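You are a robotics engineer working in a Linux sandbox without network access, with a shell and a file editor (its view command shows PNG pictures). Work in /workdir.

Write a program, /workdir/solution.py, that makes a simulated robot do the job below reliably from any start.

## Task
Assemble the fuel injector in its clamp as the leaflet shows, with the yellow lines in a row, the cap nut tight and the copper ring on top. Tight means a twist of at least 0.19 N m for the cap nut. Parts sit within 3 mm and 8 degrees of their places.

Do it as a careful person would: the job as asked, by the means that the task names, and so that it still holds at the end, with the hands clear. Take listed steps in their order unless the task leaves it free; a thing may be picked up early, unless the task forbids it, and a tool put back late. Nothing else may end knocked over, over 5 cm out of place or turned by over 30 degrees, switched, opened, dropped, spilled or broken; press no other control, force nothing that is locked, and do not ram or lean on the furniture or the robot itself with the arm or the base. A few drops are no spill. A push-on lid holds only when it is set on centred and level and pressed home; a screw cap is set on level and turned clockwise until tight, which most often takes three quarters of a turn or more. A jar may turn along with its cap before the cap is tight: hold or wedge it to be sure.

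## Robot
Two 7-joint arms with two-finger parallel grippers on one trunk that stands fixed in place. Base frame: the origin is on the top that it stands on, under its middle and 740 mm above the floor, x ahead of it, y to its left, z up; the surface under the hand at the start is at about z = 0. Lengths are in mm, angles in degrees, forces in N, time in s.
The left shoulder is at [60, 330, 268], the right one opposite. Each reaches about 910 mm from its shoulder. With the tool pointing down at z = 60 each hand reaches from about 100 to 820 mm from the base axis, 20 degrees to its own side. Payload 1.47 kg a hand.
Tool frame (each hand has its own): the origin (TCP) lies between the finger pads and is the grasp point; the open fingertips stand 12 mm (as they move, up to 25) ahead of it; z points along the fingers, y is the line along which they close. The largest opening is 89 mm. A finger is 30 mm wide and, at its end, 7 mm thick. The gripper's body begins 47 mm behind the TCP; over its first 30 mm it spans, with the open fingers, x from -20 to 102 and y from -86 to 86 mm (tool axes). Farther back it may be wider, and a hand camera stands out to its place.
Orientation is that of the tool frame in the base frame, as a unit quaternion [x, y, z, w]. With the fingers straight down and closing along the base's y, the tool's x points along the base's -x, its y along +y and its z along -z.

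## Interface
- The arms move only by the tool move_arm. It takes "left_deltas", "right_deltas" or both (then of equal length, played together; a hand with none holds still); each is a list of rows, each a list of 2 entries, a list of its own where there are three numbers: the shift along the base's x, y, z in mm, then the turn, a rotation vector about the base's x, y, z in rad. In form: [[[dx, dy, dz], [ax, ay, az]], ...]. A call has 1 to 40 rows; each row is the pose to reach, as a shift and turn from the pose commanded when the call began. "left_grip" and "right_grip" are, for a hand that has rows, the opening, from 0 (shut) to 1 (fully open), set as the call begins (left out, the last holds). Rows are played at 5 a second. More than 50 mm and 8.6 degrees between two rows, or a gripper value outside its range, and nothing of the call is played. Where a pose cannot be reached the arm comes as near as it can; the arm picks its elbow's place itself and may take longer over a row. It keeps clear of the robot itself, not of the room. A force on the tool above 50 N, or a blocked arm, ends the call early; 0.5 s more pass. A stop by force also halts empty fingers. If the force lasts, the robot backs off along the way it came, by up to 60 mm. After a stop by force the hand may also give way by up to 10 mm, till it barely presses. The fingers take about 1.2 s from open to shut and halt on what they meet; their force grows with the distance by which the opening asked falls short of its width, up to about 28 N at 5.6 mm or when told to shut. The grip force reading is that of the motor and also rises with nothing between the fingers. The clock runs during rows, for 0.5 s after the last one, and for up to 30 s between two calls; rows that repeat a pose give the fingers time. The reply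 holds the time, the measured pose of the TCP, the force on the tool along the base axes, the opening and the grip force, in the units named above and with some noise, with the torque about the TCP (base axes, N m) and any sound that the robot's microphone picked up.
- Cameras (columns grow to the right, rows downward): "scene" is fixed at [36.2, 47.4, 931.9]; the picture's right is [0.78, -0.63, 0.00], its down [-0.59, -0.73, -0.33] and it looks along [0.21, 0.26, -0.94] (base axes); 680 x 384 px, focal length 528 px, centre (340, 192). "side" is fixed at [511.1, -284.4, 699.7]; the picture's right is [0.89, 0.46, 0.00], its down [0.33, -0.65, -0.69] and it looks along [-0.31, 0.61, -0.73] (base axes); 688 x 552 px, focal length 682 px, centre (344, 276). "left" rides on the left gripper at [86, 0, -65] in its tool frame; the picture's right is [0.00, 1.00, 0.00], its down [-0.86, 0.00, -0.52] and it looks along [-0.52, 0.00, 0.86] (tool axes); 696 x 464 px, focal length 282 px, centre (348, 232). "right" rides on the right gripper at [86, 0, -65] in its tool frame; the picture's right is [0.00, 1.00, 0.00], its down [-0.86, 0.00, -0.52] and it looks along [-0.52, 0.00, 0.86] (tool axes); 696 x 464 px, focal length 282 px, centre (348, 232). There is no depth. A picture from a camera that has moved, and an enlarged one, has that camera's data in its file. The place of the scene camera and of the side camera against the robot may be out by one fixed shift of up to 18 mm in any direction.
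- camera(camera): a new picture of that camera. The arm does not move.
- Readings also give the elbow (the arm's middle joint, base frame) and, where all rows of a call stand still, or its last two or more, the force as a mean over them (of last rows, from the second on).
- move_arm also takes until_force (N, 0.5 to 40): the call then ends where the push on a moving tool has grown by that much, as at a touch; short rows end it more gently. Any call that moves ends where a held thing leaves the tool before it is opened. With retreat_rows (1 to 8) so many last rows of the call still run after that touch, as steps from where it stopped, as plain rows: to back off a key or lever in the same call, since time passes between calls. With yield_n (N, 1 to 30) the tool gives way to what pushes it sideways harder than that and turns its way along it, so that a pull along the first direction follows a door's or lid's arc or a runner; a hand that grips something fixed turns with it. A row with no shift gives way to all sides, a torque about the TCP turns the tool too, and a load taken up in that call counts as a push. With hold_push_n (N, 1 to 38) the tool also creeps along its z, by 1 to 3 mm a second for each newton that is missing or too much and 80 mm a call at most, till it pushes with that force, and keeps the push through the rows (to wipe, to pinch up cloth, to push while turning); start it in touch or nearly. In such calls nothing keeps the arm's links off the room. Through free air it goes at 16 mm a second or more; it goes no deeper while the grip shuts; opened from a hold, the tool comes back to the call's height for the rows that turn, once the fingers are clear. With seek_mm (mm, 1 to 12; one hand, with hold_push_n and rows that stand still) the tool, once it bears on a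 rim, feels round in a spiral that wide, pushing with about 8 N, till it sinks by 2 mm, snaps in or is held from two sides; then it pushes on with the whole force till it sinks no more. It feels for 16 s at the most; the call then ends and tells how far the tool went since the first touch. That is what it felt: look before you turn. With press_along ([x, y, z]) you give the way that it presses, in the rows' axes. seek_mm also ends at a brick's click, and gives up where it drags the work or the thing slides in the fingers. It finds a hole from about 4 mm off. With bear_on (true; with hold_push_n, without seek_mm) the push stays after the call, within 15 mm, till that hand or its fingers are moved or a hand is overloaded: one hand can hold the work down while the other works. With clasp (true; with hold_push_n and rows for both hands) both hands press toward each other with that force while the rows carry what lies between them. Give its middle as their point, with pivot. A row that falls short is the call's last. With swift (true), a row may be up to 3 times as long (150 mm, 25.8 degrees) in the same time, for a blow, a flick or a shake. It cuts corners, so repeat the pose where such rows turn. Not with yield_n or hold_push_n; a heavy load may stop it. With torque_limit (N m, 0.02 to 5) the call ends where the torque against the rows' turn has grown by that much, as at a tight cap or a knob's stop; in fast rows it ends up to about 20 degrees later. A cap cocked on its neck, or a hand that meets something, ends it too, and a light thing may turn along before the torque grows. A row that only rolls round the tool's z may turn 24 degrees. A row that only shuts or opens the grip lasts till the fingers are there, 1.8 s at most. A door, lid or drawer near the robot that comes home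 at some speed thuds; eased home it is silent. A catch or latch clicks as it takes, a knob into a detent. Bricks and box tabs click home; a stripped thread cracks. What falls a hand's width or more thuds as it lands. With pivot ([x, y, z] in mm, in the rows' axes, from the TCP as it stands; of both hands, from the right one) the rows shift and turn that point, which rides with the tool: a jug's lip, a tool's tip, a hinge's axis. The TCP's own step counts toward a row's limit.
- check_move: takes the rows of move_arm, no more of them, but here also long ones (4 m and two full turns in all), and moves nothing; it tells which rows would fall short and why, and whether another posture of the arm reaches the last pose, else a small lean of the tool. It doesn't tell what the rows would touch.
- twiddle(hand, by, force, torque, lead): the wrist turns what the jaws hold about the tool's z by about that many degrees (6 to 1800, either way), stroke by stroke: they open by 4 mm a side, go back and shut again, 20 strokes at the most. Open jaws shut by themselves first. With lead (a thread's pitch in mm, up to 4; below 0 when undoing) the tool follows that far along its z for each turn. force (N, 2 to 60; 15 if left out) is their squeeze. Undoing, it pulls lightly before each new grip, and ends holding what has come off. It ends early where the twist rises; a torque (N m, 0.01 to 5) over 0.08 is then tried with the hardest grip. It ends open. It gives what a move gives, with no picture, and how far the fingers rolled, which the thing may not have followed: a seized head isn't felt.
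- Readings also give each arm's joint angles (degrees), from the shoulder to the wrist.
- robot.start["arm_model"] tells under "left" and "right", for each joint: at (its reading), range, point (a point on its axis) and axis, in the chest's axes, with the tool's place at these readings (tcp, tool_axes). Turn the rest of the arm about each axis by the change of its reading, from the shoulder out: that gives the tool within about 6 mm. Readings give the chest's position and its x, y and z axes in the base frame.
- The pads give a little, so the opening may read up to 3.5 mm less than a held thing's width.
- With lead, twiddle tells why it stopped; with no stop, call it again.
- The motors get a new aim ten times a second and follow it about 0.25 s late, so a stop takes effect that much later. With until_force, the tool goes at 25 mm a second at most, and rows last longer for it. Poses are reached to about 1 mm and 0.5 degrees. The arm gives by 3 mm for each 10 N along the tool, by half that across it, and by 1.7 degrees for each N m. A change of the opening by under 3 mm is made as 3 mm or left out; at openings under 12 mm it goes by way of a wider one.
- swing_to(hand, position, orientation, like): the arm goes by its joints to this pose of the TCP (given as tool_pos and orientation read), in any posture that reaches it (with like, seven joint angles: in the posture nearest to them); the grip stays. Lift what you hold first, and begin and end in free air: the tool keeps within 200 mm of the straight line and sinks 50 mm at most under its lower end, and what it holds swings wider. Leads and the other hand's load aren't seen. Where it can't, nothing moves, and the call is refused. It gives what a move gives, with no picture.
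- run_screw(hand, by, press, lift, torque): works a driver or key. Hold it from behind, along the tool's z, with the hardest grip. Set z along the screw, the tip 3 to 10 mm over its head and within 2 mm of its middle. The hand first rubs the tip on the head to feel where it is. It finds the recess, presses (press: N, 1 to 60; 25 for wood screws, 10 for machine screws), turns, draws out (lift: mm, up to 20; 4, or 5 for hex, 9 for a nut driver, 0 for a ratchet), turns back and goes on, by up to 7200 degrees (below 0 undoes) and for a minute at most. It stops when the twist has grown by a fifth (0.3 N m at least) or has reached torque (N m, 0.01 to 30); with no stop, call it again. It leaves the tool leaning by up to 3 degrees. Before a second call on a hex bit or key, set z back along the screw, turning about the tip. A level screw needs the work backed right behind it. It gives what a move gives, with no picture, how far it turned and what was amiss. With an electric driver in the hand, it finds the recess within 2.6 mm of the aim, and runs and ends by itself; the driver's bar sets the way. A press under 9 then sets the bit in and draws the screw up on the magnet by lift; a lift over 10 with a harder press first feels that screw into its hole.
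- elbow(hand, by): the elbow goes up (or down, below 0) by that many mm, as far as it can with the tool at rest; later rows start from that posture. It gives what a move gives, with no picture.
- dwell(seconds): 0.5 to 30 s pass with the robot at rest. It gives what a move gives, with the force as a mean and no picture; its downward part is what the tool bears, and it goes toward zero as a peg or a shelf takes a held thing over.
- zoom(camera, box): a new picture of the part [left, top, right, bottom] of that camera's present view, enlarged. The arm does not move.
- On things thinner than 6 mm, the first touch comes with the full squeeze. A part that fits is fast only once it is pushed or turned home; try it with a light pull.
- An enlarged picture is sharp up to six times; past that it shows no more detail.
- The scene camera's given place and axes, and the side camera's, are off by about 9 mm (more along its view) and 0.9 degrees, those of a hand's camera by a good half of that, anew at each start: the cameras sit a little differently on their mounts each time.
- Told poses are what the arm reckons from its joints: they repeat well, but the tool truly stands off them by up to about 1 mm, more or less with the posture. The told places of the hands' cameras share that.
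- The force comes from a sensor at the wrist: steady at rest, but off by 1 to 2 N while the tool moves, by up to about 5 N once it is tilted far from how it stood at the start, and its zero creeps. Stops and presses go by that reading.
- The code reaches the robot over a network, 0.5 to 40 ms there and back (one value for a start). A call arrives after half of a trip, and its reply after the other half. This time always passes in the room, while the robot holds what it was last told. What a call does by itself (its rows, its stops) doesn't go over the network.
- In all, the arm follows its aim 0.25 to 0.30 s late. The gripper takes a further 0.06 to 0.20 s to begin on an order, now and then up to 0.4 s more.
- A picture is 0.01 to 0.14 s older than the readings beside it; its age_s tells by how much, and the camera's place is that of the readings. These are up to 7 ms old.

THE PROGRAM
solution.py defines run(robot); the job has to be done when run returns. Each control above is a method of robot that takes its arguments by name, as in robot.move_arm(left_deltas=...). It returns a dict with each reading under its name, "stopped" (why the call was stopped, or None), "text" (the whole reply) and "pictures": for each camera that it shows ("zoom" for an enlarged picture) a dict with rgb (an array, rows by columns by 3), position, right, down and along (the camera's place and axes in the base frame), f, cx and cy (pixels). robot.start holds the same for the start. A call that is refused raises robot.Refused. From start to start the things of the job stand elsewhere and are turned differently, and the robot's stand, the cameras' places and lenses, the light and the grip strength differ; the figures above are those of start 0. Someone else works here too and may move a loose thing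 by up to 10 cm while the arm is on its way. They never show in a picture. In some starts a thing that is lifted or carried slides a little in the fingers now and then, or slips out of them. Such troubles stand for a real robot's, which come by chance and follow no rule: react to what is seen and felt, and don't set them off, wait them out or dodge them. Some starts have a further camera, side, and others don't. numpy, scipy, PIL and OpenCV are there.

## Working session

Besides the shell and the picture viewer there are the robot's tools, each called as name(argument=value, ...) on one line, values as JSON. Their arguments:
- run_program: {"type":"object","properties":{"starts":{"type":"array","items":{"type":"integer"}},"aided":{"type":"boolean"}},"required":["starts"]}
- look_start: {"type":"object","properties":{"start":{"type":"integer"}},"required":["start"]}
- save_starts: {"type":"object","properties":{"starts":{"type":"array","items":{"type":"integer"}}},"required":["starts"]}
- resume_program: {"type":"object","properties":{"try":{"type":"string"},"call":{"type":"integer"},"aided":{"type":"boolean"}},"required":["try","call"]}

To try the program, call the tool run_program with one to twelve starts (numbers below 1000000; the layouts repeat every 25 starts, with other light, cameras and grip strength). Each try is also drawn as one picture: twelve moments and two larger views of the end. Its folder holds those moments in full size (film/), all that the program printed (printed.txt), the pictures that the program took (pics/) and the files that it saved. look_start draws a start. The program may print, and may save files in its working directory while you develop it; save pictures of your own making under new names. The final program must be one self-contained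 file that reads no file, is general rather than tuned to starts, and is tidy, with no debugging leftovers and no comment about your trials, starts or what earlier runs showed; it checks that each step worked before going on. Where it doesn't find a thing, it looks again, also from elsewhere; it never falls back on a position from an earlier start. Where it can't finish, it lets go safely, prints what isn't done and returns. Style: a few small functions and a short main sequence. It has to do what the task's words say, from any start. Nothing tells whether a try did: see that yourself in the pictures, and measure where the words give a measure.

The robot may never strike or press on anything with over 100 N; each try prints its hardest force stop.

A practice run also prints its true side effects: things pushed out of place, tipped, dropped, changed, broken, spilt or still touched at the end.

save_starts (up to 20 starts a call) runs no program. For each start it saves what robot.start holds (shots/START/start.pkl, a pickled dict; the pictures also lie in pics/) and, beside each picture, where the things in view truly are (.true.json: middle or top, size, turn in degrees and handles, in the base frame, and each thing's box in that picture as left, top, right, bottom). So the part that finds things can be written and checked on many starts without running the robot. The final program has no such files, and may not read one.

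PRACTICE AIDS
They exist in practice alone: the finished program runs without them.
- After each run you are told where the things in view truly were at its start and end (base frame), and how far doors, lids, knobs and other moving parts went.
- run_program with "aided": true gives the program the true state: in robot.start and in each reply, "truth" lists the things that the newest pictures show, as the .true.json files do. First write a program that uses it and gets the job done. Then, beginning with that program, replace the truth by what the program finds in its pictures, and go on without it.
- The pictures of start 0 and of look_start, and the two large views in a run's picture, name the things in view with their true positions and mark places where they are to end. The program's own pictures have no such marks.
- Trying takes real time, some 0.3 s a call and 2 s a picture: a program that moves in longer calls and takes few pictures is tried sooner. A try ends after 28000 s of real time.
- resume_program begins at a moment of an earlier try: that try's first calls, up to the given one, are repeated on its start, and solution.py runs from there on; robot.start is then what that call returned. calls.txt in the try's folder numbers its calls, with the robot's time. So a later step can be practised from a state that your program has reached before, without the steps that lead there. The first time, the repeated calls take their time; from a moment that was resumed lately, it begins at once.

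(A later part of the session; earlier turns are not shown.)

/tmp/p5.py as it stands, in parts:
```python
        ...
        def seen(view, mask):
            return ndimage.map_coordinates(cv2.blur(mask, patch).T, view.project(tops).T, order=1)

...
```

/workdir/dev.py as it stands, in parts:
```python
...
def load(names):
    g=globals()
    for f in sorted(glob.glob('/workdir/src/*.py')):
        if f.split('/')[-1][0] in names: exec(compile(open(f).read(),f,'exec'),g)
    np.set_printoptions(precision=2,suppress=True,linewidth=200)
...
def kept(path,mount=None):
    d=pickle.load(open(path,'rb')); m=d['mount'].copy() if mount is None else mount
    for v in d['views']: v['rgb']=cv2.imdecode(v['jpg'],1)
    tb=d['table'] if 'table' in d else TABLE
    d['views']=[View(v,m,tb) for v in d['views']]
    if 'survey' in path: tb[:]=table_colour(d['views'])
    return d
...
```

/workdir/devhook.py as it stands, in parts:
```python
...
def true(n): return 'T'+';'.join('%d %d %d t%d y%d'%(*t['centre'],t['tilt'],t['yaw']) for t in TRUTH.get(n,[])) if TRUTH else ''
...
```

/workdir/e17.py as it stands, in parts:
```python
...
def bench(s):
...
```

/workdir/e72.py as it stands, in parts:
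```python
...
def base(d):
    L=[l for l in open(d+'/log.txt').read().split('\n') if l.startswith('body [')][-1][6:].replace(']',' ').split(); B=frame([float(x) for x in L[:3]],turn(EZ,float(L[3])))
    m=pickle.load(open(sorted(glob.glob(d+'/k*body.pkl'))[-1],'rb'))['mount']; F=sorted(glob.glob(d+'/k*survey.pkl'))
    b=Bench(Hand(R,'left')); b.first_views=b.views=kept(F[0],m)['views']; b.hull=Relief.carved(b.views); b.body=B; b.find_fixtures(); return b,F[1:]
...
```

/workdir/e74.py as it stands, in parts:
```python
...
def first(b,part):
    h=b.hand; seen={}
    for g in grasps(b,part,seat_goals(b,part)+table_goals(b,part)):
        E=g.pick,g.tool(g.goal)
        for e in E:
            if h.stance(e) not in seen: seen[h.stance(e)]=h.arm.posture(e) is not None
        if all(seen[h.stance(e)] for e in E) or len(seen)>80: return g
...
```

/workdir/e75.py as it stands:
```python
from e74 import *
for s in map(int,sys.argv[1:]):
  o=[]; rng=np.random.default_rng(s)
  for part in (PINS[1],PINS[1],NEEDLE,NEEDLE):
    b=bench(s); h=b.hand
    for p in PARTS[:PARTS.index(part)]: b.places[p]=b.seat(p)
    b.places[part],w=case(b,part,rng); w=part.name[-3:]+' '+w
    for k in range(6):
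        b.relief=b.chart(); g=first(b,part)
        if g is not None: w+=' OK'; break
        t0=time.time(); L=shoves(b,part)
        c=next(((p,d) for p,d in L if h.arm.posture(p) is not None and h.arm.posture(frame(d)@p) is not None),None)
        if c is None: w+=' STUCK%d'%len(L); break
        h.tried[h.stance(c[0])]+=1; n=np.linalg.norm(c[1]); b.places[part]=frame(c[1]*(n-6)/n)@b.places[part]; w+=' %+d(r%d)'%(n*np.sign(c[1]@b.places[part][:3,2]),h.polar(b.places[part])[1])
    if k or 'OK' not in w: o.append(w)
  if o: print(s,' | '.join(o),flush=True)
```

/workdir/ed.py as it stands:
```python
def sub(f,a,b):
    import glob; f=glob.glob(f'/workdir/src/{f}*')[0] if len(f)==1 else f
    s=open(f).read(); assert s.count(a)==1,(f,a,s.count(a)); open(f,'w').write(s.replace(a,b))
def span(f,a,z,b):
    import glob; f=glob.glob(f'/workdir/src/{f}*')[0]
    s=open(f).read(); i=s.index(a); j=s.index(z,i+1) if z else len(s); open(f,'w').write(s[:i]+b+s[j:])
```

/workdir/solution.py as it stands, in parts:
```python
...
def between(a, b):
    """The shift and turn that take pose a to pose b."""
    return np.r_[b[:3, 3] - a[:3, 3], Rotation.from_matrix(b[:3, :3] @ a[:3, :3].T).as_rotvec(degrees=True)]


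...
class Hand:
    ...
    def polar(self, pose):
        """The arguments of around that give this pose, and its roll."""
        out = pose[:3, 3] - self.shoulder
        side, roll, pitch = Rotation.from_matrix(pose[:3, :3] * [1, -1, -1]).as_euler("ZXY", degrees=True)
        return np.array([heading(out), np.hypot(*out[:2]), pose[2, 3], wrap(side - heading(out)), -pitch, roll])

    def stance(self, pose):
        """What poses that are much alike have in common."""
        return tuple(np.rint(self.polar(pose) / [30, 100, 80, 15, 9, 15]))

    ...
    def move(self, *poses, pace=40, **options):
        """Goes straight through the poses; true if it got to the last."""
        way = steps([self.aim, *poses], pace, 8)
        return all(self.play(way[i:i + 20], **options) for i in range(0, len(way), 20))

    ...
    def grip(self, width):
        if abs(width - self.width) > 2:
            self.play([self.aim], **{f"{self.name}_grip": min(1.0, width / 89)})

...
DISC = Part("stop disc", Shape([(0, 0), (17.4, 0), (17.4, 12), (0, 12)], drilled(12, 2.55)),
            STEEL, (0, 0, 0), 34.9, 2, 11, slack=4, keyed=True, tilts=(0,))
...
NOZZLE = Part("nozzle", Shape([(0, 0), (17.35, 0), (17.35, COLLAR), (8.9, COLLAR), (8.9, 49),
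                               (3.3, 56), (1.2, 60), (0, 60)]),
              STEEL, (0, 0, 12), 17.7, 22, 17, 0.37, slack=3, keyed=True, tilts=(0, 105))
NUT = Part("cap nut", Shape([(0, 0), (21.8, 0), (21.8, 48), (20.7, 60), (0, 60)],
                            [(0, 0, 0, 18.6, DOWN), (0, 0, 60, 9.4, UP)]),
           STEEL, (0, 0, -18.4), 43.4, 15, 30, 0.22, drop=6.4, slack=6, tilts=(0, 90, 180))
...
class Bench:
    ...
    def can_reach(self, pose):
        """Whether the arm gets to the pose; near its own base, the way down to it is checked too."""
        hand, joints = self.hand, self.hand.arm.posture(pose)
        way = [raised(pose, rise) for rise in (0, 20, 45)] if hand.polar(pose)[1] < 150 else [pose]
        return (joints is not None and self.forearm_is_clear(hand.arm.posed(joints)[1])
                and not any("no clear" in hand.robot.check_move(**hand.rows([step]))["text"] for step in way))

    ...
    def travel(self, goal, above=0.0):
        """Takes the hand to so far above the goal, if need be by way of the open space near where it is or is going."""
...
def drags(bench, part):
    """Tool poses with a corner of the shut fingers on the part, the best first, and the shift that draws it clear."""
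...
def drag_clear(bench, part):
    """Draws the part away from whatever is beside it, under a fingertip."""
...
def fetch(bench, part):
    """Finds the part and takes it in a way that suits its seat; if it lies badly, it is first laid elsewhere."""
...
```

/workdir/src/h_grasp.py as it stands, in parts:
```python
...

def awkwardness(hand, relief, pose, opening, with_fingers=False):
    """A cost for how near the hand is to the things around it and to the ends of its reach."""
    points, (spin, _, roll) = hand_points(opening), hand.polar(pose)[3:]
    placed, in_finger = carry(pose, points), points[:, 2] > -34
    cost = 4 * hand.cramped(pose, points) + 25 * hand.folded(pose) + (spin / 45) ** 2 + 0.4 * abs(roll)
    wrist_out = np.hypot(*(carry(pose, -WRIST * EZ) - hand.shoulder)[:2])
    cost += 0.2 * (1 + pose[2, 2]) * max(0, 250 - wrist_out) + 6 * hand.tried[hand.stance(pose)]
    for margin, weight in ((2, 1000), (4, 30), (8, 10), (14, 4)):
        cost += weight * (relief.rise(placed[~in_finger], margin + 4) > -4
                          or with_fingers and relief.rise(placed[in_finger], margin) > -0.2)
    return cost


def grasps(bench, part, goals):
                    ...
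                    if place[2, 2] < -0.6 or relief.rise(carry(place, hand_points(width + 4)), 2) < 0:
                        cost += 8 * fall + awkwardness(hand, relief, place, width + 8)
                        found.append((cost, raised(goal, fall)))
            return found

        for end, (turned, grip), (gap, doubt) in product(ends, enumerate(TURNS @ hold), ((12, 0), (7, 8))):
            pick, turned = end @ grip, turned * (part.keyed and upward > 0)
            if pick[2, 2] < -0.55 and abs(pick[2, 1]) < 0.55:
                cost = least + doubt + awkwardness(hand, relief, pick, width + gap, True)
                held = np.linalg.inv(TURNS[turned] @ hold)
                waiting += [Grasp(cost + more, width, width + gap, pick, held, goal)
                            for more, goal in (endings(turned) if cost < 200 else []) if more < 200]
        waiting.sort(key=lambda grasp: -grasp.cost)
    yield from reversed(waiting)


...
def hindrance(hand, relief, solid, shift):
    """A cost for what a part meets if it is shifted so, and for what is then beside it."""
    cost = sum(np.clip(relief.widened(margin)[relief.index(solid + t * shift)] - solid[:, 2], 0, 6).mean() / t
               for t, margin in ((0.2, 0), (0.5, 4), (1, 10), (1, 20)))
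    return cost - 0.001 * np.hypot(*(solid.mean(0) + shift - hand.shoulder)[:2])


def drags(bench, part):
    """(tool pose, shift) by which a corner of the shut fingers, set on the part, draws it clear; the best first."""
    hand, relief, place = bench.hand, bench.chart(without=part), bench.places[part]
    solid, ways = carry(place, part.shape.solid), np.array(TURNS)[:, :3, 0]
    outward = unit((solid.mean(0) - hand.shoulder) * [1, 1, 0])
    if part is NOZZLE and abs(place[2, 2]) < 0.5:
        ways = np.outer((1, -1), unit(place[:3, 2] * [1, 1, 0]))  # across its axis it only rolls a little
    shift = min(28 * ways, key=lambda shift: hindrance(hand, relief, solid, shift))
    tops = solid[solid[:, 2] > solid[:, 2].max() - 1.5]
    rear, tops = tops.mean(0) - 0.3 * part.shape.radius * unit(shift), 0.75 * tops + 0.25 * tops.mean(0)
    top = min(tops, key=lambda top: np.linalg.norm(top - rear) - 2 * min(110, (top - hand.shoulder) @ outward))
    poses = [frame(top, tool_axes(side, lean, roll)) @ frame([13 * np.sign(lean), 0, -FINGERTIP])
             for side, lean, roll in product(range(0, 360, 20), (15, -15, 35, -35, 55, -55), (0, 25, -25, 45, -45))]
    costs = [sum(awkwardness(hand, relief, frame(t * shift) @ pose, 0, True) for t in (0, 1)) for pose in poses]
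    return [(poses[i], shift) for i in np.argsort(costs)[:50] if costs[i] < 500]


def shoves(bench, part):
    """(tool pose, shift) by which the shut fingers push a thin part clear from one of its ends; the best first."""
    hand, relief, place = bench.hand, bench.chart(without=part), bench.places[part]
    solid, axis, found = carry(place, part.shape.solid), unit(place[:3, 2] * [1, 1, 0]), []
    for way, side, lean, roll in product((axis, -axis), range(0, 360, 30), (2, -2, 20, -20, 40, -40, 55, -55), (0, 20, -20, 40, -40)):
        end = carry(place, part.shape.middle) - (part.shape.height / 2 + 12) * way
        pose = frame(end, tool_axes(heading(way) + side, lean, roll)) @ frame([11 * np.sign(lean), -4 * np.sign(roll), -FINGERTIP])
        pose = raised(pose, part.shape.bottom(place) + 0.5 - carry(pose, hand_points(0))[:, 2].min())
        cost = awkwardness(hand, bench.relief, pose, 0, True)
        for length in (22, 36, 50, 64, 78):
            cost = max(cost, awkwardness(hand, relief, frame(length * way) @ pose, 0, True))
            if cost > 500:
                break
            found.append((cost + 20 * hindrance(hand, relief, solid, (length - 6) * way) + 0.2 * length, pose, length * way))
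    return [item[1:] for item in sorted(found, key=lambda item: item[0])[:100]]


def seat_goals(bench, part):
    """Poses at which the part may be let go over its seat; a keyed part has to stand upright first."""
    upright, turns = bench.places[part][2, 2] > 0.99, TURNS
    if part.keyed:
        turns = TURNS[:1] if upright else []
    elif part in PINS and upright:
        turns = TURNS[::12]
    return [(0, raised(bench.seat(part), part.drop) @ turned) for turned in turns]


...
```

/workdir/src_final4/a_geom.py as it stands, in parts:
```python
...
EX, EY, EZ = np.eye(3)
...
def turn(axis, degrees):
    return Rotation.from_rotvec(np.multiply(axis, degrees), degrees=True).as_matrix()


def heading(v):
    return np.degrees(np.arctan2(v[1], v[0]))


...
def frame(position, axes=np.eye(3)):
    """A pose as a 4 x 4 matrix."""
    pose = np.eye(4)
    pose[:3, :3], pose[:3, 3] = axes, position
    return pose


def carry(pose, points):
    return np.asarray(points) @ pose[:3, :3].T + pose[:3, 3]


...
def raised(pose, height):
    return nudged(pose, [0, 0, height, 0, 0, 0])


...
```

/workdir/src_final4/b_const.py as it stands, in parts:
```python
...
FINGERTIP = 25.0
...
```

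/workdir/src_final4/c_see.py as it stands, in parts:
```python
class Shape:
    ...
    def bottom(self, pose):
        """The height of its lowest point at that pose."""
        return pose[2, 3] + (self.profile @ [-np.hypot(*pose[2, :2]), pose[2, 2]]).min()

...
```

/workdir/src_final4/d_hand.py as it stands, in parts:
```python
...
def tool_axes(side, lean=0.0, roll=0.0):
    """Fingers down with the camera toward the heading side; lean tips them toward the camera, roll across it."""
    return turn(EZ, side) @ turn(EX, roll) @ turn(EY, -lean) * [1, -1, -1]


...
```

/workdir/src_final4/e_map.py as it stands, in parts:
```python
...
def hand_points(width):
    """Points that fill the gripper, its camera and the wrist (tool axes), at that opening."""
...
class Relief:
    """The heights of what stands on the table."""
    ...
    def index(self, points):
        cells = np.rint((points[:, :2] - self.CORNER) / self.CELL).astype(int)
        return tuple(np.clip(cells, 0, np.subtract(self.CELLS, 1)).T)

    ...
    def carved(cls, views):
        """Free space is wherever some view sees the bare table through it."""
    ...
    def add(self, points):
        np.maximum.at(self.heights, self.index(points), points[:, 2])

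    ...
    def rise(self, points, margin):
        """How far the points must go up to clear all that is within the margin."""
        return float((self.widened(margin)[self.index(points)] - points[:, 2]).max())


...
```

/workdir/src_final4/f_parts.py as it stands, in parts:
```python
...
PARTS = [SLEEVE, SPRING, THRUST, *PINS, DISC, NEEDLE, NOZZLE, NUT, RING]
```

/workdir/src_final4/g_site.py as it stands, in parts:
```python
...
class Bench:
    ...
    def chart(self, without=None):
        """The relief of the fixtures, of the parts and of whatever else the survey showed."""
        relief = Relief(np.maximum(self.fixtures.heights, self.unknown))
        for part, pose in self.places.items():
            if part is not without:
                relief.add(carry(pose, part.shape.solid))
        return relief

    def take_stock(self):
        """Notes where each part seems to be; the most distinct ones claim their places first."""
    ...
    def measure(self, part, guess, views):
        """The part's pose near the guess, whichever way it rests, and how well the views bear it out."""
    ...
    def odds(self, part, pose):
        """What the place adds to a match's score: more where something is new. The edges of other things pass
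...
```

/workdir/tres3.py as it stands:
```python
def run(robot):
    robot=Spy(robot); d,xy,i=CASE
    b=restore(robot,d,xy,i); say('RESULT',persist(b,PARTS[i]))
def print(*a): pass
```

```bash
cd /workdir && python - <<'EOF'
from ed import *
span('h','def shoves(','def seat_goals(','''def shoves(bench, part):
    """(tool pose, shift) by which the shut fingers push a thin part clear at one of its ends; the best first."""
    hand, relief, place, found = bench.hand, bench.chart(without=part), bench.places[part], []
    solid, ends = carry(place, part.shape.solid), carry(place, np.outer((3, part.shape.height - 3), EZ))
    tools = [frame(0, tool_axes(side, lean, roll)) @ frame([11 * np.sign(lean), -4 * np.sign(roll), -FINGERTIP])
             for side, lean, roll in product(range(0, 360, 30), (2, -2, 25, -25, 50, -50), (0, 20, -20, 40, -40))]
    tools = [raised(tool, part.shape.bottom(place) + 0.5 - carry(tool, hand_points(0))[:, 2].min()) for tool in tools]
    for yaw in heading(place[:3, 2]) + np.arange(0, 360, 30):
        way = turn(EZ, yaw) @ EX
        outcome = 20 * hindrance(hand, relief, solid, 60 * way)
        for end, back, tool in product(ends * [1, 1, 0], (9, 15), tools):
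            pose = frame(end - back * way, turn(EZ, yaw)) @ tool
            if bench.relief.rise(carry(pose, hand_points(0)), 0) < 0:
                costs = [awkwardness(hand, relief, frame(t * way) @ pose, 0, 0) for t in range(0, 61, 12)]
                found += [(outcome + max(costs[:i + 1]) - 20 * i, pose, 12 * i * way) for i in range(2, 6)]
    return [(pose, shift) for cost, pose, shift in sorted(found, key=lambda item: item[0])[:100] if cost < 500]


''')
sub('h','def awkwardness(hand, relief, pose, opening, with_fingers=False):\n    """A cost for how near the hand is to the things around it and to the ends of its reach."""',
 'def awkwardness(hand, relief, pose, opening, finger_room=None):\n    """A cost for how near the hand is to the things around it and to the ends of its reach. The fingers\n    count only if the least room for them is given."""')
sub('h','''    for margin, weight in ((2, 1000), (4, 30), (8, 10), (14, 4)):
        cost += weight * (relief.rise(placed[~in_finger], margin + 4) > -4
                          or with_fingers and relief.rise(placed[in_finger], margin) > -0.2)
''','''    for hand_room, room, weight in ((6, finger_room, 1000), (8, 4, 30), (12, 8, 10), (18, 14, 4)):
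        cost += weight * (relief.rise(placed[~in_finger], hand_room) > -4
                          or finger_room is not None and relief.rise(placed[in_finger], room) > -0.2)
''')
sub('h','pick, width + gap, True)','pick, width + gap, 0 if part.slot else 2)')
sub('h','@ pose, 0, True) for t in (0, 1))','@ pose, 0, 2) for t in (0, 1))')
EOF
time ./par e75.py 0 1 2 3 4 5 6 7 8 9 10 11
```

```text
1 dle C g7 y0 r156 STUCK0 | dle C g3 y25 r210 -36r183 -60r140 OK
3 pin C g0 y0 r104 STUCK0 | pin H g0 y-10 r338 -24r326 OK | dle C g7 y0 r121 +36r104 -24r105 +24r95 -36r113 +36r95 -36r113
5 pin C g12 y50 r96 +60r88 +60r84 OK | dle H g3 y-10 r399 +24r385 STUCK0
7 pin C g7 y-50 r268 +59r260 OK | dle H g12 y-10 r155 -60r119 OK | dle C g3 y10 r165 -59r113 -60r113 OK
2 dle C g3 y-25 r356 +60r404 OK
4 dle C g12 y10 r243 +59r191 OK
6 dle C g7 y0 r340 -60r349 OK
8 pin C g3 y50 r174 +59r184 OK | pin C g12 y0 r185 -60r170 OK | dle H g0 y0 r357 STUCK0
10 pin C g12 y0 r177 +59r204 OK | pin C g7 y0 r134 +47r105 -60r97 +59r105 -60r97 +59r105 -60r97
real	2m48.351s
user	5m21.087s
sys	0m0.630s
```

```bash
cd /workdir && python - <<'EOF'
from ed import *
sub('h','frame([11 * np.sign(lean), -4 * np.sign(roll), -FINGERTIP])','frame([13 * np.sign(lean), -6 * np.sign(roll), -FINGERTIP])')
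sub('h','''    return cost - 0.001 * np.hypot(*(solid.mean(0) + shift - hand.shoulder)[:2])
''','''    return cost + (110 / np.hypot(*(solid.mean(0) + shift - hand.shoulder)[:2])) ** 2
''')
sub('h','outcome = 20 * hindrance','outcome = 40 * hindrance')
EOF
time ./par e75.py 0 1 2 3 4 5 6 7 8 9 10 11; sed -n 58,76p src/i_job.py
```

```text
1 dle C g7 y0 r156 STUCK0 | dle C g3 y25 r210 -24r194 +23r210 -24r194 +23r210 -24r194 +23r210
3 pin C g0 y0 r104 STUCK0 | pin H g0 y-10 r338 -36r319 OK | dle C g7 y0 r121 +36r104 -36r107 -60r131 OK
5 pin C g12 y50 r96 +59r135 OK | dle H g3 y-10 r399 STUCK0
7 pin C g7 y-50 r268 +59r260 OK | dle H g12 y-10 r155 -60r119 OK | dle C g3 y10 r165 -59r113 -60r113 OK
2 dle C g3 y-25 r356 +59r386 OK
4 dle C g12 y10 r243 +59r191 OK
6 dle C g7 y0 r340 -60r349 OK
8 pin C g3 y50 r174 +59r184 OK | pin C g12 y0 r185 -60r170 OK | dle H g0 y0 r357 STUCK0
10 pin C g12 y0 r177 +60r178 OK | pin C g7 y0 r134 -60r162 OK


def drag_clear(bench, part):
    """Draws the part away from whatever is beside it, under a fingertip."""
    hand, (poses, shift), push = bench.hand, drags(bench, part), 8 if part in (DISC, NOZZLE, NUT) else 3
    hand.grip(0)
    for pose in filter(bench.can_reach, poses):
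        hand.tried[hand.stance(pose)] += 1
        bench.travel(pose, 10)
        hand.move(raised(pose, -4), pace=2, until_force=3)
        hand.move(frame(shift) @ hand.aim, pace=2.5, hold_push_n=push, press_along=[0, 0, -1])
        hand.aim = hand.pose
        hand.robot.camera(camera="left"); say(" DRAGGED", shift, hand.polar(pose), between(pose, hand.pose)[:3], true(part.name))  #DEV
        return


def fetch(bench, part):
    """Finds the part and takes it in a way that suits its seat; if it lies badly, it is first laid elsewhere."""
    for last in (False, False, True):
real	2m36.269s
user	4m26.068s
sys	0m0.593s
```

```bash
cd /workdir && python - <<'EOF'
from ed import *
span('i','def drag_clear(','def fetch(','''def slide_clear(bench, part):
    """Slides the part away from whatever is beside it with the shut fingers."""
    hand, ways = bench.hand, shoves(bench, part) if part.slot else drags(bench, part)
    pressing = dict(hold_push_n=8 if part in (DISC, NOZZLE, NUT) else 3, press_along=[0, 0, -1])
    hand.grip(0)
    for pose, shift in ways:
        if bench.can_reach(pose):
            hand.tried[hand.stance(pose)] += 1
            bench.travel(pose, 16)
            hand.move(raised(pose, -4), pace=2, until_force=3)
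            say(" TOUCHED", between(pose, hand.pose)[:3])  #DEV
            hand.move(frame(shift) @ hand.aim, pace=2.5, **(dict(until_force=10) if part.slot else pressing))
            hand.aim = hand.pose
            hand.robot.camera(camera="left"); say(" DRAGGED", shift, hand.polar(pose), between(pose, hand.pose)[:3], true(part.name))  #DEV
            return


''')
sub('i','drag_clear(bench, part)','slide_clear(bench, part)')
EOF
./mk tres3.py; echo "CASE='062_start155',(173,403),6" >> solution.py
```

```text
(no output)
```

resume_program(try="062_start155", call=890, aided=true)

```text
start 155: the program ran to its end; ended at 2731 s after 704 calls; force stops 1, the hardest at 50 N; side effects: none; picture: runs/064_start155/film.png
truly, at the start (base frame, mm): spacer sleeve middle [75.0, 696.0, 7.0], turned -85.0 degrees; spring middle [57.0, 435.0, 16.0], turned 147.0 degrees; thrust piece middle [258.0, 457.0, 10.0], turned 166.0 degrees; dowel pin middle [177.0, 601.0, 19.0], turned -97.0 degrees; dowel pin middle [171.0, 551.0, 19.0], turned -97.0 degrees; stop disc middle [333.0, 237.0, 6.0], turned -160.0 degrees; nozzle needle middle [183.0, 650.0, 31.0], turned -97.0 degrees; nozzle middle [155.0, 279.0, 30.0], turned -86.0 degrees; copper ring middle [247.0, 199.0, 18.0], turned -104.0 degrees; cap nut middle [123.0, 43.0, 22.0], turned 48.0 degrees; corroded disc middle [339.0, -35.0, 37.0], turned -85.0 degrees; valve bonnet middle [226.0, -4.0, 23.0], turned -85.0 degrees; ring peg middle [247.0, 199.0, 11.0], turned -104.0 degrees; new disc middle [227.0, -139.0, 37.0], turned -85.0 degrees; parts holder middle [205.0, 597.0, 14.0], turned -97.0 degrees; valve leaflet middle [523.0, -291.0, 133.0], turned -85.0 degrees
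truly, at the end (base frame, mm): stop disc middle [173.0, 403.0, 106.0], turned -85.0 degrees; nozzle needle middle [174.0, 487.0, 4.0], turned -99.0 degrees; nozzle middle [155.0, 279.0, 30.0], turned -86.0 degrees; copper ring middle [247.0, 199.0, 18.0], turned -104.0 degrees; cap nut middle [123.0, 43.0, 22.0], turned 48.0 degrees; injector leaflet middle [405.0, 534.0, 133.0], turned -82.0 degrees; parts holder middle [204.0, 598.0, 14.0], turned -97.0 degrees; valve leaflet middle [523.0, -291.0, 133.0], turned -85.0 degrees; scrap tray middle [267.0, -517.0, 15.0], turned -85.0 degrees; ring peg middle [247.0, 199.0, 11.0], turned -104.0 degrees; new disc middle [227.0, -139.0, 37.0], turned -85.0 degrees
```

```bash
cd /workdir; grep -v "^ set\|^locate" runs/064_start155/log.txt | cut -c1-190 | head -50
```

```text
restored 0.99
TROUBLE nozzle needle it was not found [ 52.5 271.2 146.3  45.   -0.    0. ] 88.8 T162 478 4 t90 y-98 33
 TOUCHED [ 0.4 -0.2 -2.4]
 DRAGGED [-47.   37.3   0. ] [ 63.7 168.6  26.9 -72.2  -2.  -20. ] [-47.   37.1  -2.4] T162 479 4 t90 y-112
TROUBLE nozzle needle the fingers could not get round it [ 81.6 190.2  24.5 -90.   -1.8 -20.1] 0.0 T162 479 4 t90 y-112 96
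 TOUCHED [-0.3  0.6 -1. ]
 DRAGGED [23.8  3.3  0. ] [ 69.1 168.4  28.8 -91.2  50.   20. ] [23.8  3.5 -0.7] T178 480 5 t97 y-135
TROUBLE nozzle needle the fingers could not get round it [ 62.4 181.3  28.1 -84.8  49.9  19.9] 0.0 T178 480 5 t97 y-135 164
 TOUCHED [-0.1  0.6 -2.3]
 DRAGGED [60.   1.9  0. ] [  65.9  183.5   28.8 -124.1   50.    20. ] [60.2  2.  -2.3] T191 478 4 t90 y-112
TROUBLE nozzle needle the fingers could not get round it [  51.4  216.8   26.5 -109.4   50.1   20.2] 0.0 T191 478 4 t90 y-112 238
 hover 0.77 [-0.9 -1. ] [ 49.6 208.4  26.2  18.5   0.    0. ] [-88.4   0.    0. ] 185.03
TROUBLE nozzle needle it is not held properly [ 48.7 212.6  31.5  19.3  -0.1  -0.1] 35.2 T189 481 5 t95 y-115 305
   SHORT 306 [-4.4 -1.6 -7.2  0.  -0.2 -0. ] [ 50. 208.  26.  19.  -0.   0.] [  63.  -12. -102.  152.  153.  -28. -127.]
   SHORT 307 [4.5 1.1 7.  0.  0.  0. ] [ 49. 213.  58.  19.  -0.   0.] [  45.  -12.  -85.  153.  156.  -31. -131.]
   POSTURE 365 [ -27.  -25.  -22.  159.  115.   -6. -134.] [-28.7, -24.9, -19.5, 160.6, 108.6, -5.6, -125.5]
 hover 0.75 [-1.1 -1. ] [ 51.6 207.9  26.2  21.8   0.    0. ] [-103.5    0.     0. ] 162.97
TROUBLE nozzle needle it is not held properly [ 50.9 210.8  31.   22.7  -0.3   0.1] 35.5 T183 484 5 t95 y-111 373
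   SHORT 374 [-5.  -0.9 -6.9  0.4 -0.6 -0.3] [ 52. 208.  26.  22.   0.   0.] [  63.  -12. -105.  152.  154.  -28. -125.]
   SHORT 375 [ 5.   1.   7.4 -0.6  0.6  0.2] [ 51. 212.  58.  23.  -1.   1.] [  40.  -10.  -83.  153.  159.  -30. -131.]
 hover 0.52 [-1.  -1.1] [ 52.9 204.3  27.1  24.6   5.    0. ] [-87.9 -10.    0. ] 215.34
TROUBLE nozzle needle it is not held properly [ 52.4 206.9  32.2  25.2   4.9   0. ] 35.2 T177 486 5 t96 y-109 443
   SHORT 444 [-3.3 -1.1 -6.6  0.2  0.   0. ] [ 53. 204.  27.  25.   5.   0.] [ -33.   -1.  -14.  156.  173.  -21. -143.]
   SHORT 445 [3.6 1.2 6.5 0.  0.  0. ] [ 52. 207.  60.  25.   5.  -0.] [ -33.   -6.  -14.  156.  171.  -26. -142.]
TROUBLE nozzle needle it was not found [ 49.  203.9 118.8  45.1  -0.1  -0.1] 88.8 T174 487 4 t90 y-99 528
TROUBLE nozzle needle it was not found [-30.3 175.2 141.2  44.7   0.1   0.1] 88.8 T174 487 4 t90 y-99 603
   NOROUTE [ 54. 196. 119. -90.  -0.   0.] [ 26. 518. 306. -75.  -0.   0.] [-54. -56.   0. 177.   0.  59. -90.]
   NOROUTE [ 50. 270. 280.   0.  -0.   0.] [ 26. 518. 306. -75.  -0.   0.] [-50. -42.   0. 144.   0.  78.  -0.]
   NOROUTE [ 26. 518. 306. -75.  -0.   0.] [ 26. 518. 303.  75.  -0.   0.] [-25.   7.  -2.  95.   0.  77. -75.]
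   POSTURE 683 [-24.  17.  -0.  82.   0.  81. 105.] [-22.2, 11.5, -1.3, 90.7, -0.3, 73.4, 105.8]
   NOROUTE [ 24. 563. 306. 105.  -0.   0.] [ 24. 563. 306. -75.  -0.   0.] [-22.  12.  -1.  91.  -0.  73. 106.]
   STOP 693 swing_to stopped (left hand): the force on the tool passed its limit at 50 N (the readings are from after the stop); the commanded pose is 
   NOROUTE [ 24. 554. 311. -74.   1.   1.] [  33.  537.  968. -135.   -0.    0.] [-23.  14.  -2.  86.   1.  79. -74.]
   NOROUTE [ 24. 270. 280.   0.  -0.   0.] [  33.  537.  968. -135.   -0.    0.] [-24. -42.  -0. 144.  -0.  78.   0.]
   NOROUTE [ 33. 270. 280.   0.  -0.   0.] [  33.  537.  968. -135.   -0.    0.] [-34. -42.   0. 144.   0.  78.   0.]
   NOROUTE [ 33. 270. 280.   0.  -0.   0.] [ 33. 537. 968.  45.  -0.   0.] [-34. -42.   0. 144.   0.  78.   0.]
   NOROUTE [ 33. 270. 280.   0.  -0.   0.] [ 33. 537. 968.  45.  -0.   0.] [-34. -42.   0. 144.   0.  78.   0.]
   NOROUTE [ 33. 270. 280.   0.  -0.   0.] [ 33. 537. 968.  45.  -0.   0.] [-34. -42.   0. 144.   0.  78.   0.]
TROUBLE nozzle needle it was not found [ 33.3 269.9 279.9   0.   -0.    0. ] 88.8 T174 487 4 t90 y-99 702
RESULT False
```

```bash
cd /workdir && grep -v "^ set\|NOROUTE\|SHORT" runs/064_start155/log.txt | cut -c1-110 | tail -32; ls runs/064_start155/k*survey*
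```

```text
locate nozzle needle [224.9 549.2  30.9] 1.0 0.27 0.0 T191 478 4 t90 y-112
locate nozzle needle [191.  478.5   4. ] 0.0 0.82 0.11 T191 478 4 t90 y-112
 hover 0.77 [-0.9 -1. ] [ 49.6 208.4  26.2  18.5   0.    0. ] [-88.4   0.    0. ] 185.03
TROUBLE nozzle needle it is not held properly [ 48.7 212.6  31.5  19.3  -0.1  -0.1] 35.2 T189 481 5 t95 y-115 
locate nozzle needle [183.1 653.1  30.9] 1.0 0.22 0.0 T186 482 4 t90 y-106
locate nozzle needle [185.9 482.4   4. ] 0.0 0.73 0.04 T186 482 4 t90 y-106
   POSTURE 365 [ -27.  -25.  -22.  159.  115.   -6. -134.] [-28.7, -24.9, -19.5, 160.6, 108.6, -5.6, -125.5]
 hover 0.75 [-1.1 -1. ] [ 51.6 207.9  26.2  21.8   0.    0. ] [-103.5    0.     0. ] 162.97
TROUBLE nozzle needle it is not held properly [ 50.9 210.8  31.   22.7  -0.3   0.1] 35.5 T183 484 5 t95 y-111 
locate nozzle needle [225.3 544.6  30.9] 1.0 0.32 0.0 T181 484 4 t90 y-102
locate nozzle needle [181.2 484.3   4. ] 0.0 0.67 -0.04 T181 484 4 t90 y-102
 hover 0.52 [-1.  -1.1] [ 52.9 204.3  27.1  24.6   5.    0. ] [-87.9 -10.    0. ] 215.34
TROUBLE nozzle needle it is not held properly [ 52.4 206.9  32.2  25.2   4.9   0. ] 35.2 T177 486 5 t96 y-109 
locate nozzle needle [225.4 545.3  30.9] 1.0 0.34 0.0 T174 487 4 t90 y-99
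locate nozzle needle [174.7 487.2   4. ] 0.0 0.66 -0.11 T174 487 4 t90 y-99
locate nozzle needle [174.7 487.1   4. ] 0.0 0.63 -0.11 T174 487 4 t90 y-99
locate nozzle needle [114.4  29.1  22.8] -0.86 0.4 -0.33 T174 487 4 t90 y-99
locate nozzle needle [176.2 492.3  10.1] 0.33 0.46 0.11 T174 487 4 t90 y-99
TROUBLE nozzle needle it was not found [ 49.  203.9 118.8  45.1  -0.1  -0.1] 88.8 T174 487 4 t90 y-99 528
locate nozzle needle [225.5 545.2  30.9] 1.0 0.34 0.0 T174 487 4 t90 y-99
locate nozzle needle [174.5 487.2   4. ] 0.0 0.61 -0.09 T174 487 4 t90 y-99
locate nozzle needle [139.5  49.2  25.2] -0.95 0.45 -0.37 T174 487 4 t90 y-99
locate nozzle needle [149.7 290.9  26.3] 1.0 0.41 -0.14 T174 487 4 t90 y-99
locate nozzle needle [141.1 293.7   4. ] 0.0 0.4 -0.16 T174 487 4 t90 y-99
TROUBLE nozzle needle it was not found [-30.3 175.2 141.2  44.7   0.1   0.1] 88.8 T174 487 4 t90 y-99 603
locate nozzle needle [225.7 545.1  30.9] 1.0 0.33 0.0 T174 487 4 t90 y-99
locate nozzle needle [174.5 487.1   4. ] 0.0 0.63 -0.09 T174 487 4 t90 y-99
locate nozzle needle [515.3 552.9   4. ] 0.0 0.14 -0.15 T174 487 4 t90 y-99
   POSTURE 683 [-24.  17.  -0.  82.   0.  81. 105.] [-22.2, 11.5, -1.3, 90.7, -0.3, 73.4, 105.8]
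   STOP 693 swing_to stopped (left hand): the force on the tool passed its limit at 50 N (the readings are fro
TROUBLE nozzle needle it was not found [ 33.3 269.9 279.9   0.   -0.    0. ] 88.8 T174 487 4 t90 y-99 702
RESULT False
runs/064_start155/k001_survey.pkl
runs/064_start155/k004_survey.pkl
runs/064_start155/k008_survey.pkl
runs/064_start155/k012_survey.pkl
runs/064_start155/k016_survey.pkl
runs/064_start155/k021_survey.pkl
runs/064_start155/k026_survey.pkl
runs/064_start155/k031_survey.pkl
runs/064_start155/k038_survey.pkl
runs/064_start155/k045_survey.pkl
```

View /workdir/runs/064_start155/film.png

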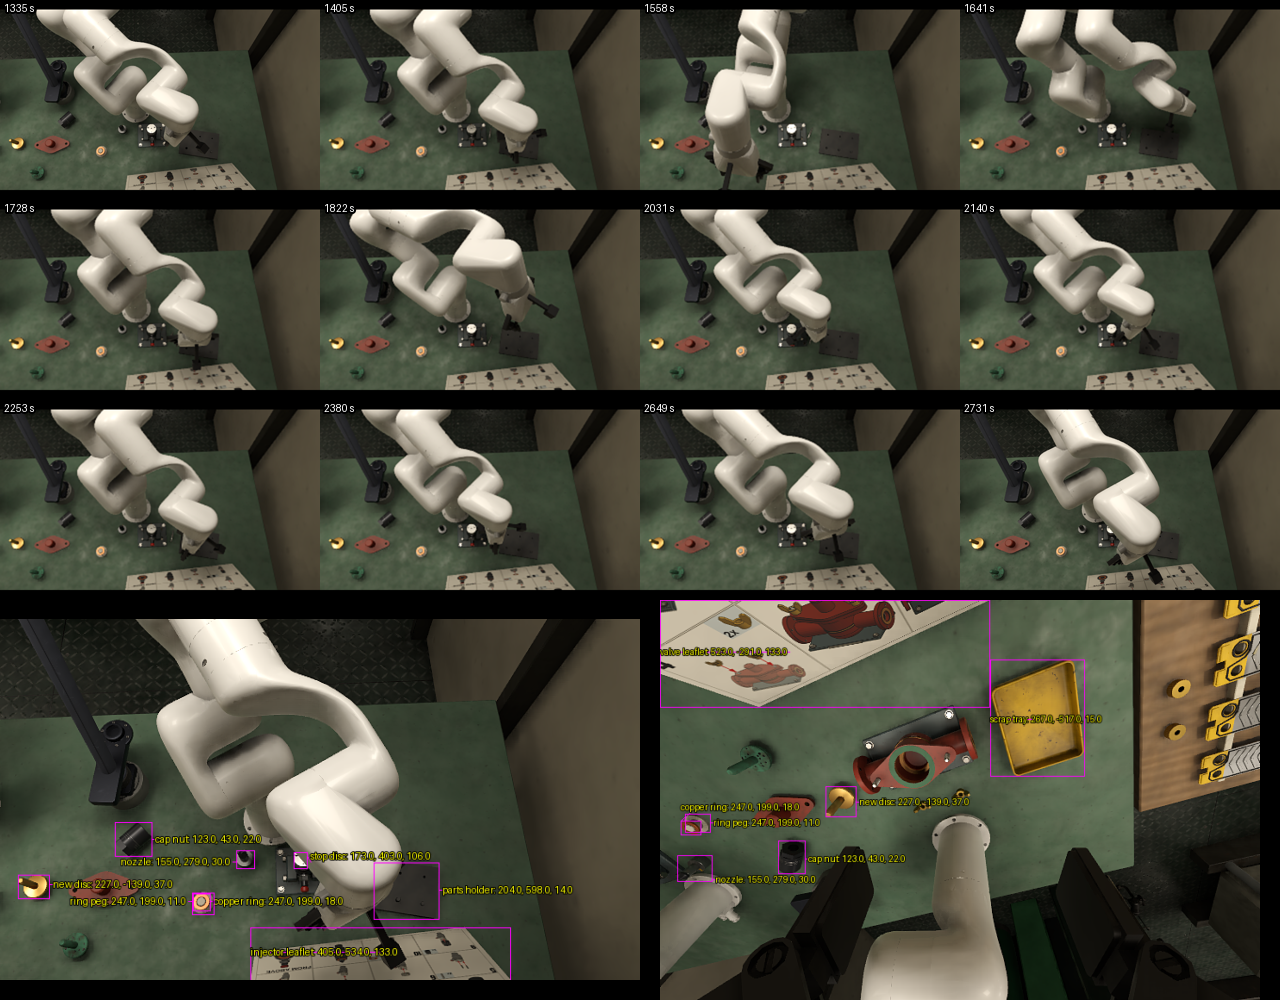

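```bash
cd /workdir && tail -n 30 e70.py e71.py e72.py e73.py rp.py | cut -c1-260
```

```text
==> e70.py <==
import pickle,glob,numpy as np
D=[(f[-8:-4],n,r) for f in sorted(glob.glob('bm/first/*.pkl')) for n,r in pickle.load(open(f,'rb'))]; print(len(D))
def ranks(w,raised,col):
    out=[]
    for f,n,r in D:
        if not len(r): out.append((99,f,n)); continue
        s=r[:,0]+raised*r[:,1]+w*r[:,col]; o=np.argsort(-s); k=np.nonzero(r[o,5]<8)[0]; out.append((k[0] if len(k) else 99,f,n))
    return out
for w,raised,col in [(0,0,2),(0.1,0,2),(0.2,0,2),(0.2,0.1,2),(0.3,0.1,2),(0.1,0,3),(0.2,0.1,3),(0.3,0.1,3),(0.3,0.2,3),(0.2,0.1,4)]:
    R=ranks(w,raised,col); print(w,raised,col,' '.join('%s:%s:%d'%(f,n[-4:],k) for k,f,n in R if k))

==> e71.py <==
import dev; dev.load('abcdefg'); from dev import *
ims=[];lab=[]
for d,T in (('062_start155',[165,480,4]),('062_start163',[389,379,4])):
    n=0
    for f in sorted(glob.glob(f'runs/{d}/k*nozzle-needle.pkl'))[1:]:
        V=kept(f)['views']; u=[v.project(np.array(T,float)) for v in V]
        if np.abs(np.array(u)-[348,232]).max()<120 and n<2:
            n+=1; ims+=[draw(v,[]) for v in V[:2]]; lab+=[f[14:22]]*2
sheet(ims,4,'v/a.png',0.45,lab)

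==> e72.py <==
import dev; dev.load('abcdefgh'); from dev import *
class R: start=pickle.load(open('shots/0/start.pkl','rb'))
import os; os.makedirs('bm/news',exist_ok=True)
def base(d):
    L=[l for l in open(d+'/log.txt').read().split('\n') if l.startswith('body [')][-1][6:].replace(']',' ').split(); B=frame([float(x) for x in L[:3]],turn(EZ,float(L[3])))
    m=pickle.load(open(sorted(glob.glob(d+'/k*body.pkl'))[-1],'rb'))['mount']; F=sorted(glob.glob(d+'/k*survey.pkl'))
    b=Bench(Hand(R,'left')); b.first_views=b.views=kept(F[0],m)['views']; b.hull=Relief.carved(b.views); b.body=B; b.find_fixtures(); return b,F[1:]
if __name__=='__main__':
  for d in sys.argv[1:]:
    self,F=base(d); seen=set(); o=[]
    for f in F:
        k=pickle.load(open(f,'rb')); part=PARTS[k['part']] if k.get('part') is not None else None
        if part is None or not np.allclose(k['views'][3]['position'],self.first_views[3].told[:3,3],atol=2): continue
        slots=[carry(self.holder,p.slot) for p in PARTS if p.slot]
        T=[t for t in k['truth'].get(part.name,[]) if t['centre'][2]<60 and min(np.hypot(*(s-t['centre'])[:2]) for s in slots)>3]
        if not T or (part,*T[0]['centre']) in seen: continue
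        seen.add((part,*T[0]['centre'])); self.views=kept(f)['views']
        shape, size = part.shape, max(part.shape.height, 2 * part.shape.radius)
        ground = np.dstack([Relief.PLACES, self.fixtures.heights]); middles = ground + min(shape.radius, shape.height) * EZ
        signs = [cv2.GaussianBlur(sample(view.news(first), view.project(middles)), (0, 0), 1 + size / 8) for view, first in product(self.views, self.first_views) if np.allclose(view.told, first.told, atol=2)]
        score = np.sort(signs, axis=0)[-3:-1].mean(0) * (ground[..., 2] < 40) * (ground[..., 0] > -40)
        dist=np.linalg.norm(Relief.PLACES-T[0]['centre'][:2],axis=-1); peaks=(score == ndimage.maximum_filter(score, 25))&(dist>20); s=score[dist<8].max()
        o.append('%s%d:%d#%d'%(part.name[-3:],T[0]['centre'][2],100*s,(score[peaks]>s).sum()))
    print(d[-3:],*o)

==> e73.py <==
from e72 import *
b,F=base('runs/062_start169'); b.astray=DISC; ims=[]
for f in sorted(glob.glob('runs/062_start169/k*stop-disc.pkl'))[2:]:
    k=kept(f); V=k['views']; t=k['truth']['stop disc'][0]
    pose,sc=b.measure(DISC,frame(np.multiply(t['centre'],[1,1,0])),V); print(f[-18:],pose[:3,3],heading(pose[:3,0])+90,t['centre'],t['yaw'],b.fits,[ (np.round(p[:2,3],1),round(heading(p[:3,0])+90,1),round(s,2)) for v in V for p,s in [fit(DISC.shape,pose,[v],SL
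    if len(ims)<4: ims+=[draw(v,[(DISC.shape,pose)])[100:364,200:500] for v in V]
H=sorted(glob.glob('runs/062_start151/k*.pkl')); i=[n for n,f in enumerate(H) if 'dowel' in f][2]; print(H[i:i+2]); ims+=[cv2.resize(draw(v,[]),(300,200)) for f in H[i:i+2] for v in kept(f)['views']]
sheet(ims,4,'v/a.png',1)

==> rp.py <==
# offline replay helpers for unaided runs
import dev; dev.load('abcdefghij'); from dev import *
from PIL import Image
class R:
    class Refused(Exception): pass
    def __init__(s,n): s.start=pickle.load(open('/workdir/shots/%d/start.pkl'%(n%25),'rb'))
def files(d,kind): return sorted(glob.glob(f'/workdir/runs/{d}/pics/*_{kind}.json'),key=lambda p:int(p.split('/')[-1].split('_')[0]))
def V(b,p):
    j=json.load(open(p)); j['rgb']=np.array(Image.open(p[:-4]+'png').convert('RGB')); return View(j,b.hand.mount,b.hand.table)
def num(p): return int(p.split('/')[-1].split('_')[0])
def Z(b,*ns): return [V(b,p) for p in files(b.d,'zoom') if num(p) in ns]
def bench(d,xy):
    b=Bench(Hand(R(int(d.split('start')[1])),'left')); h=b.hand; b.d=d
    b.views=[V(b,p) for p in files(d,'left')[1:8]]; h.table[:]=table_colour(b.views)
    b.body,s=calibrate(BODY,frame([*xy,BODY_TOP]),[V(b,p) for p in files(d,'zoom')[:5]]); print('body',s,h.mount)
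    b.hull=Relief.carved(b.views); b.find_fixtures(); b.astray=None; b.take_stock(); b.first_views=b.views
    return b
def resurvey(b,n,index):
    b.mounted=PARTS[:index]; b.views=[V(b,p) for p in [p for p in files(b.d,'left') if num(p)>=n][:7]]; b.hand.table[:]=table_colour(b.views)
    b.hull=Relief.carved(b.views); b.find_fixtures(); b.astray=PARTS[index]; b.take_stock()
def zooms(d,lo=0,hi=9999,z=15):
    for p in sorted(files(d,'zoom')+files(d,'left'),key=num):
        if not lo<=num(p)<=hi: continue
        j=json.load(open(p)); P=np.array(j['position'])
        if 'zoom' in p:
            w,h=Image.open(p[:-4]+'png').size
            v=np.array(j['along'])+(w/2-j['cx'])/j['f']*np.array(j['right'])+(h/2-j['cy'])/j['f']*np.array(j['down'])
            print(num(p),'z%d'%P[2],(P+v*(z-P[2])/v[2]).round()[:2].astype(int),end=' | ')
        else: print(num(p),end=' ')
    print()
```

```bash
cd /workdir && cat > e77.py <<'EOF'
from e72 import *
for d in sys.argv[1:]:
    b,F=base('runs/062_start155' if d[5:8]>'062' else d); logs=[l for l in open(d+'/log.txt') if l.startswith('locate')]; o=[]; n=-1; seen=set(); ok=False
    for f in sorted(glob.glob(d+'/k*.pkl')):
        tag=f.split('_')[-1][:-4]
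        if tag=='survey':
            i=pickle.load(open(f,'rb')).get('part'); ok=i is not None and PARTS[i].slot; sf=f; done=False
        elif tag.replace('-',' ') in [p.name for p in PARTS]:
            n+=1
            if not ok or tag.replace('-',' ')!=PARTS[i].name: continue
            part=PARTS[i]; L=logs[n].split('[')[1].replace(']',' ').split(); m=np.array(L[:3],float); up,sc=float(L[3]),float(L[4])
            if (up==1 and m[2] in(19.2,30.9)) or sc<0.42 or tuple(m.round(-1)) in seen: continue
            seen.add(tuple(m.round(-1)))
            if not done: b.views=kept(sf)['views']; b.hull=Relief.carved(b.views); b.mounted=PARTS[:i]; b.astray=part; b.places={}; b.take_stock(); done=True
            k=kept(f); pose,s=b.measure(part,frame(m-part.shape.middle),k['views']); core=carry(pose,part.shape.core); ix=b.relief.index(core)
            T=min(np.linalg.norm(np.subtract(t['centre'],carry(pose,part.shape.middle))) for t in k['truth'][part.name])<4
            u=b.unknown; b.unknown=0; oth=(b.chart(without=part).heights*(b.fixtures.heights==0))[ix]; b.unknown=u
            o.append('%s%s s%d o%d nov%d unk%d hull%d part%d z%d'%('TRUE ' if T else '',part.name[-3:],100*s,100*b.odds(part,pose),100*b.novelty[ix].max(),np.median(u[ix]),np.median(b.hull.heights[ix]),np.median(oth),m[2]))
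    print(d[-12:],' | '.join(o),flush=True)
EOF
time ./par e77.py runs/064_start155 runs/062_start1*
```

```text
Still running in the background as job /tmp/bash_jobs.1000/8d5e112f2140 (pid 12646).
```

```bash
cat /tmp/bash_jobs.1000/8d5e112f2140/stdout
```

```text
062_start151 pin s64 o10 nov21 unk0 hull32 part0 z18 | pin s62 o10 nov27 unk0 hull64 part0 z18 | TRUE pin s113 o-7 nov0 unk0 hull0 part0 z15 | TRUE dle s93 o13 nov20 unk0 hull0 part0 z26
062_start159 TRUE dle s82 o13 nov18 unk0 hull64 part0 z20
062_start169 pin s52 o10 nov21 unk0 hull60 part0 z18
064_start155 TRUE dle s86 o9 nov25 unk0 hull8 part0 z4 | TRUE dle s90 o3 nov23 unk0 hull8 part0 z4 | TRUE dle s82 o9 nov22 unk0 hull8 part0 z4 | TRUE dle s66 o-11 nov29 unk8 hull8 part0 z4 | TRUE dle s66 o-11 nov29 unk8 hull8 part0 z10 | dle s44 o-37 nov0 unk0 hull40 part37 z25
062_start155 TRUE pin s98 o13 nov18 unk0 hull0 part0 z15 | TRUE dle s74 o9 nov23 unk0 hull8 part0 z4 | TRUE dle s70 o1 nov23 unk0 hull8 part0 z4 | dle s59 o-12 nov0 unk0 hull32 part20 z24 | dle s39 o-6 nov0 unk0 hull0 part0 z27 | dle s52 o-6 nov0 unk0 hull32 part0 z23 | dle s53 o-16 nov0 unk0 hull32 part20 z24 | dle s41 o-7 nov0 unk0 hull101 part0 z4 | dle s52 o-16 nov0 unk0 hull0 part17 z23
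062_start163 pin s47 o-7 nov0 unk0 hull0 part0 z15 | TRUE pin s100 o13 nov28 unk0 hull0 part0 z15 | TRUE dle s51 o13 nov28 unk0 hull8 part0 z4 | dle s47 o-4 nov1 unk0 hull32 part0 z77 | dle s27 o0 nov0 unk0 hull12 part0 z31 | dle s69 o-16 nov0 unk0 hull0 part17 z24 | dle s49 o-6 nov0 unk0 hull64 part0 z4 | dle s43 o4 nov7 unk0 hull0 part0 z12 | dle s47 o3 nov6 unk0 hull101 part0 z12 | dle s65 o-6 nov0 unk0 hull4 part0 z26
062_start172 pin s58 o-20 nov0 unk0 hull24 part12 z13 | pin s27 o10 nov19 unk0 hull64 part0 z18 | dle s51 o-14 nov0 unk0 hull16 part17 z25 | TRUE dle s78 o13 nov18 unk0 hull88 part0 z20
```

```bash
cd /workdir && for s in 151 169 172; do echo $s; grep -A3 "^locate dowel pin.* 18\.[0-9]\]" runs/062_start$s/log.txt | cut -c1-150 | head -12; done
```

```text
151
locate dowel pin [316.9 463.7  18.5] 0.0 0.91 T294 530 19 t0 y-87;317 463 18 t90 y-102
 hover 0.0 [0. 0.] [ 25.7 300.9  41.3 -37.9  -0.    0. ] [-71.2  90.    0. ] 39.37
TROUBLE dowel pin it is no longer where it was [ 25.7 301.1  58.7 -37.9   0.2   0.1] 16.5 T294 530 19 t0 y-87;334 519 18 t90 y-96 306
 set 0.27 [ 0.2 -0.2  1.1] [0.1 0.1] T294 530 19 t0 y-87;334 519 18 t90 y-96 316
--
locate dowel pin [333.9 519.6  18.5] 0.0 0.81 T294 530 19 t0 y-87;334 519 18 t90 y-96
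 hover 0.72 [0.2 0. ] [ 36.4 322.3  41.3 -42.5  -0.    0. ] [-45.6 -90.    0. ] 52.08
 gripped 5.0 [-0.1  0.  -0.1 -0.  -0.1  0. ] [-0.4, 0.0, 0.3] 441
 entry [266.1 316.2 119.7] T266 316 120 t180 y-88 449
169
locate dowel pin [275.  470.   18.5] 0.0 0.92 T276 470 18 t90 y-50;283 303 105 t0 y-171
 hover 0.42 [ 0.7 -0.3] [ 33.4 266.8  43.3   6.9   9.    0. ] [-68.7  99.    0. ] 41.36
 gripped 4.8 [ 0.2 -0.  -0.  -0.  -0.1  0. ] [0.2, 0.3, 0.0] 602
 entry [284.8 327.1 119.9] T285 327 120 t180 y160;283 303 105 t0 y-171 614
172
locate dowel pin [287.8 403.1  18.5] 0.0 0.84 T289 403 18 t90 y-148;289 276 105 t1 y-113
 hover 0.84 [ 0.4 -0.2] [ 14.5 243.   41.3 -72.6  -0.    0. ] [-66.5  90.    0. ] 40.95
 gripped 4.4 [ 0.2  0.  -0.4  0.  -0.1 -0. ] [1.0, -0.8, 0.6] 530
 entry [285.9 299.9 120. ] T286 300 120 t180 y149;289 276 105 t1 y-113 538
```

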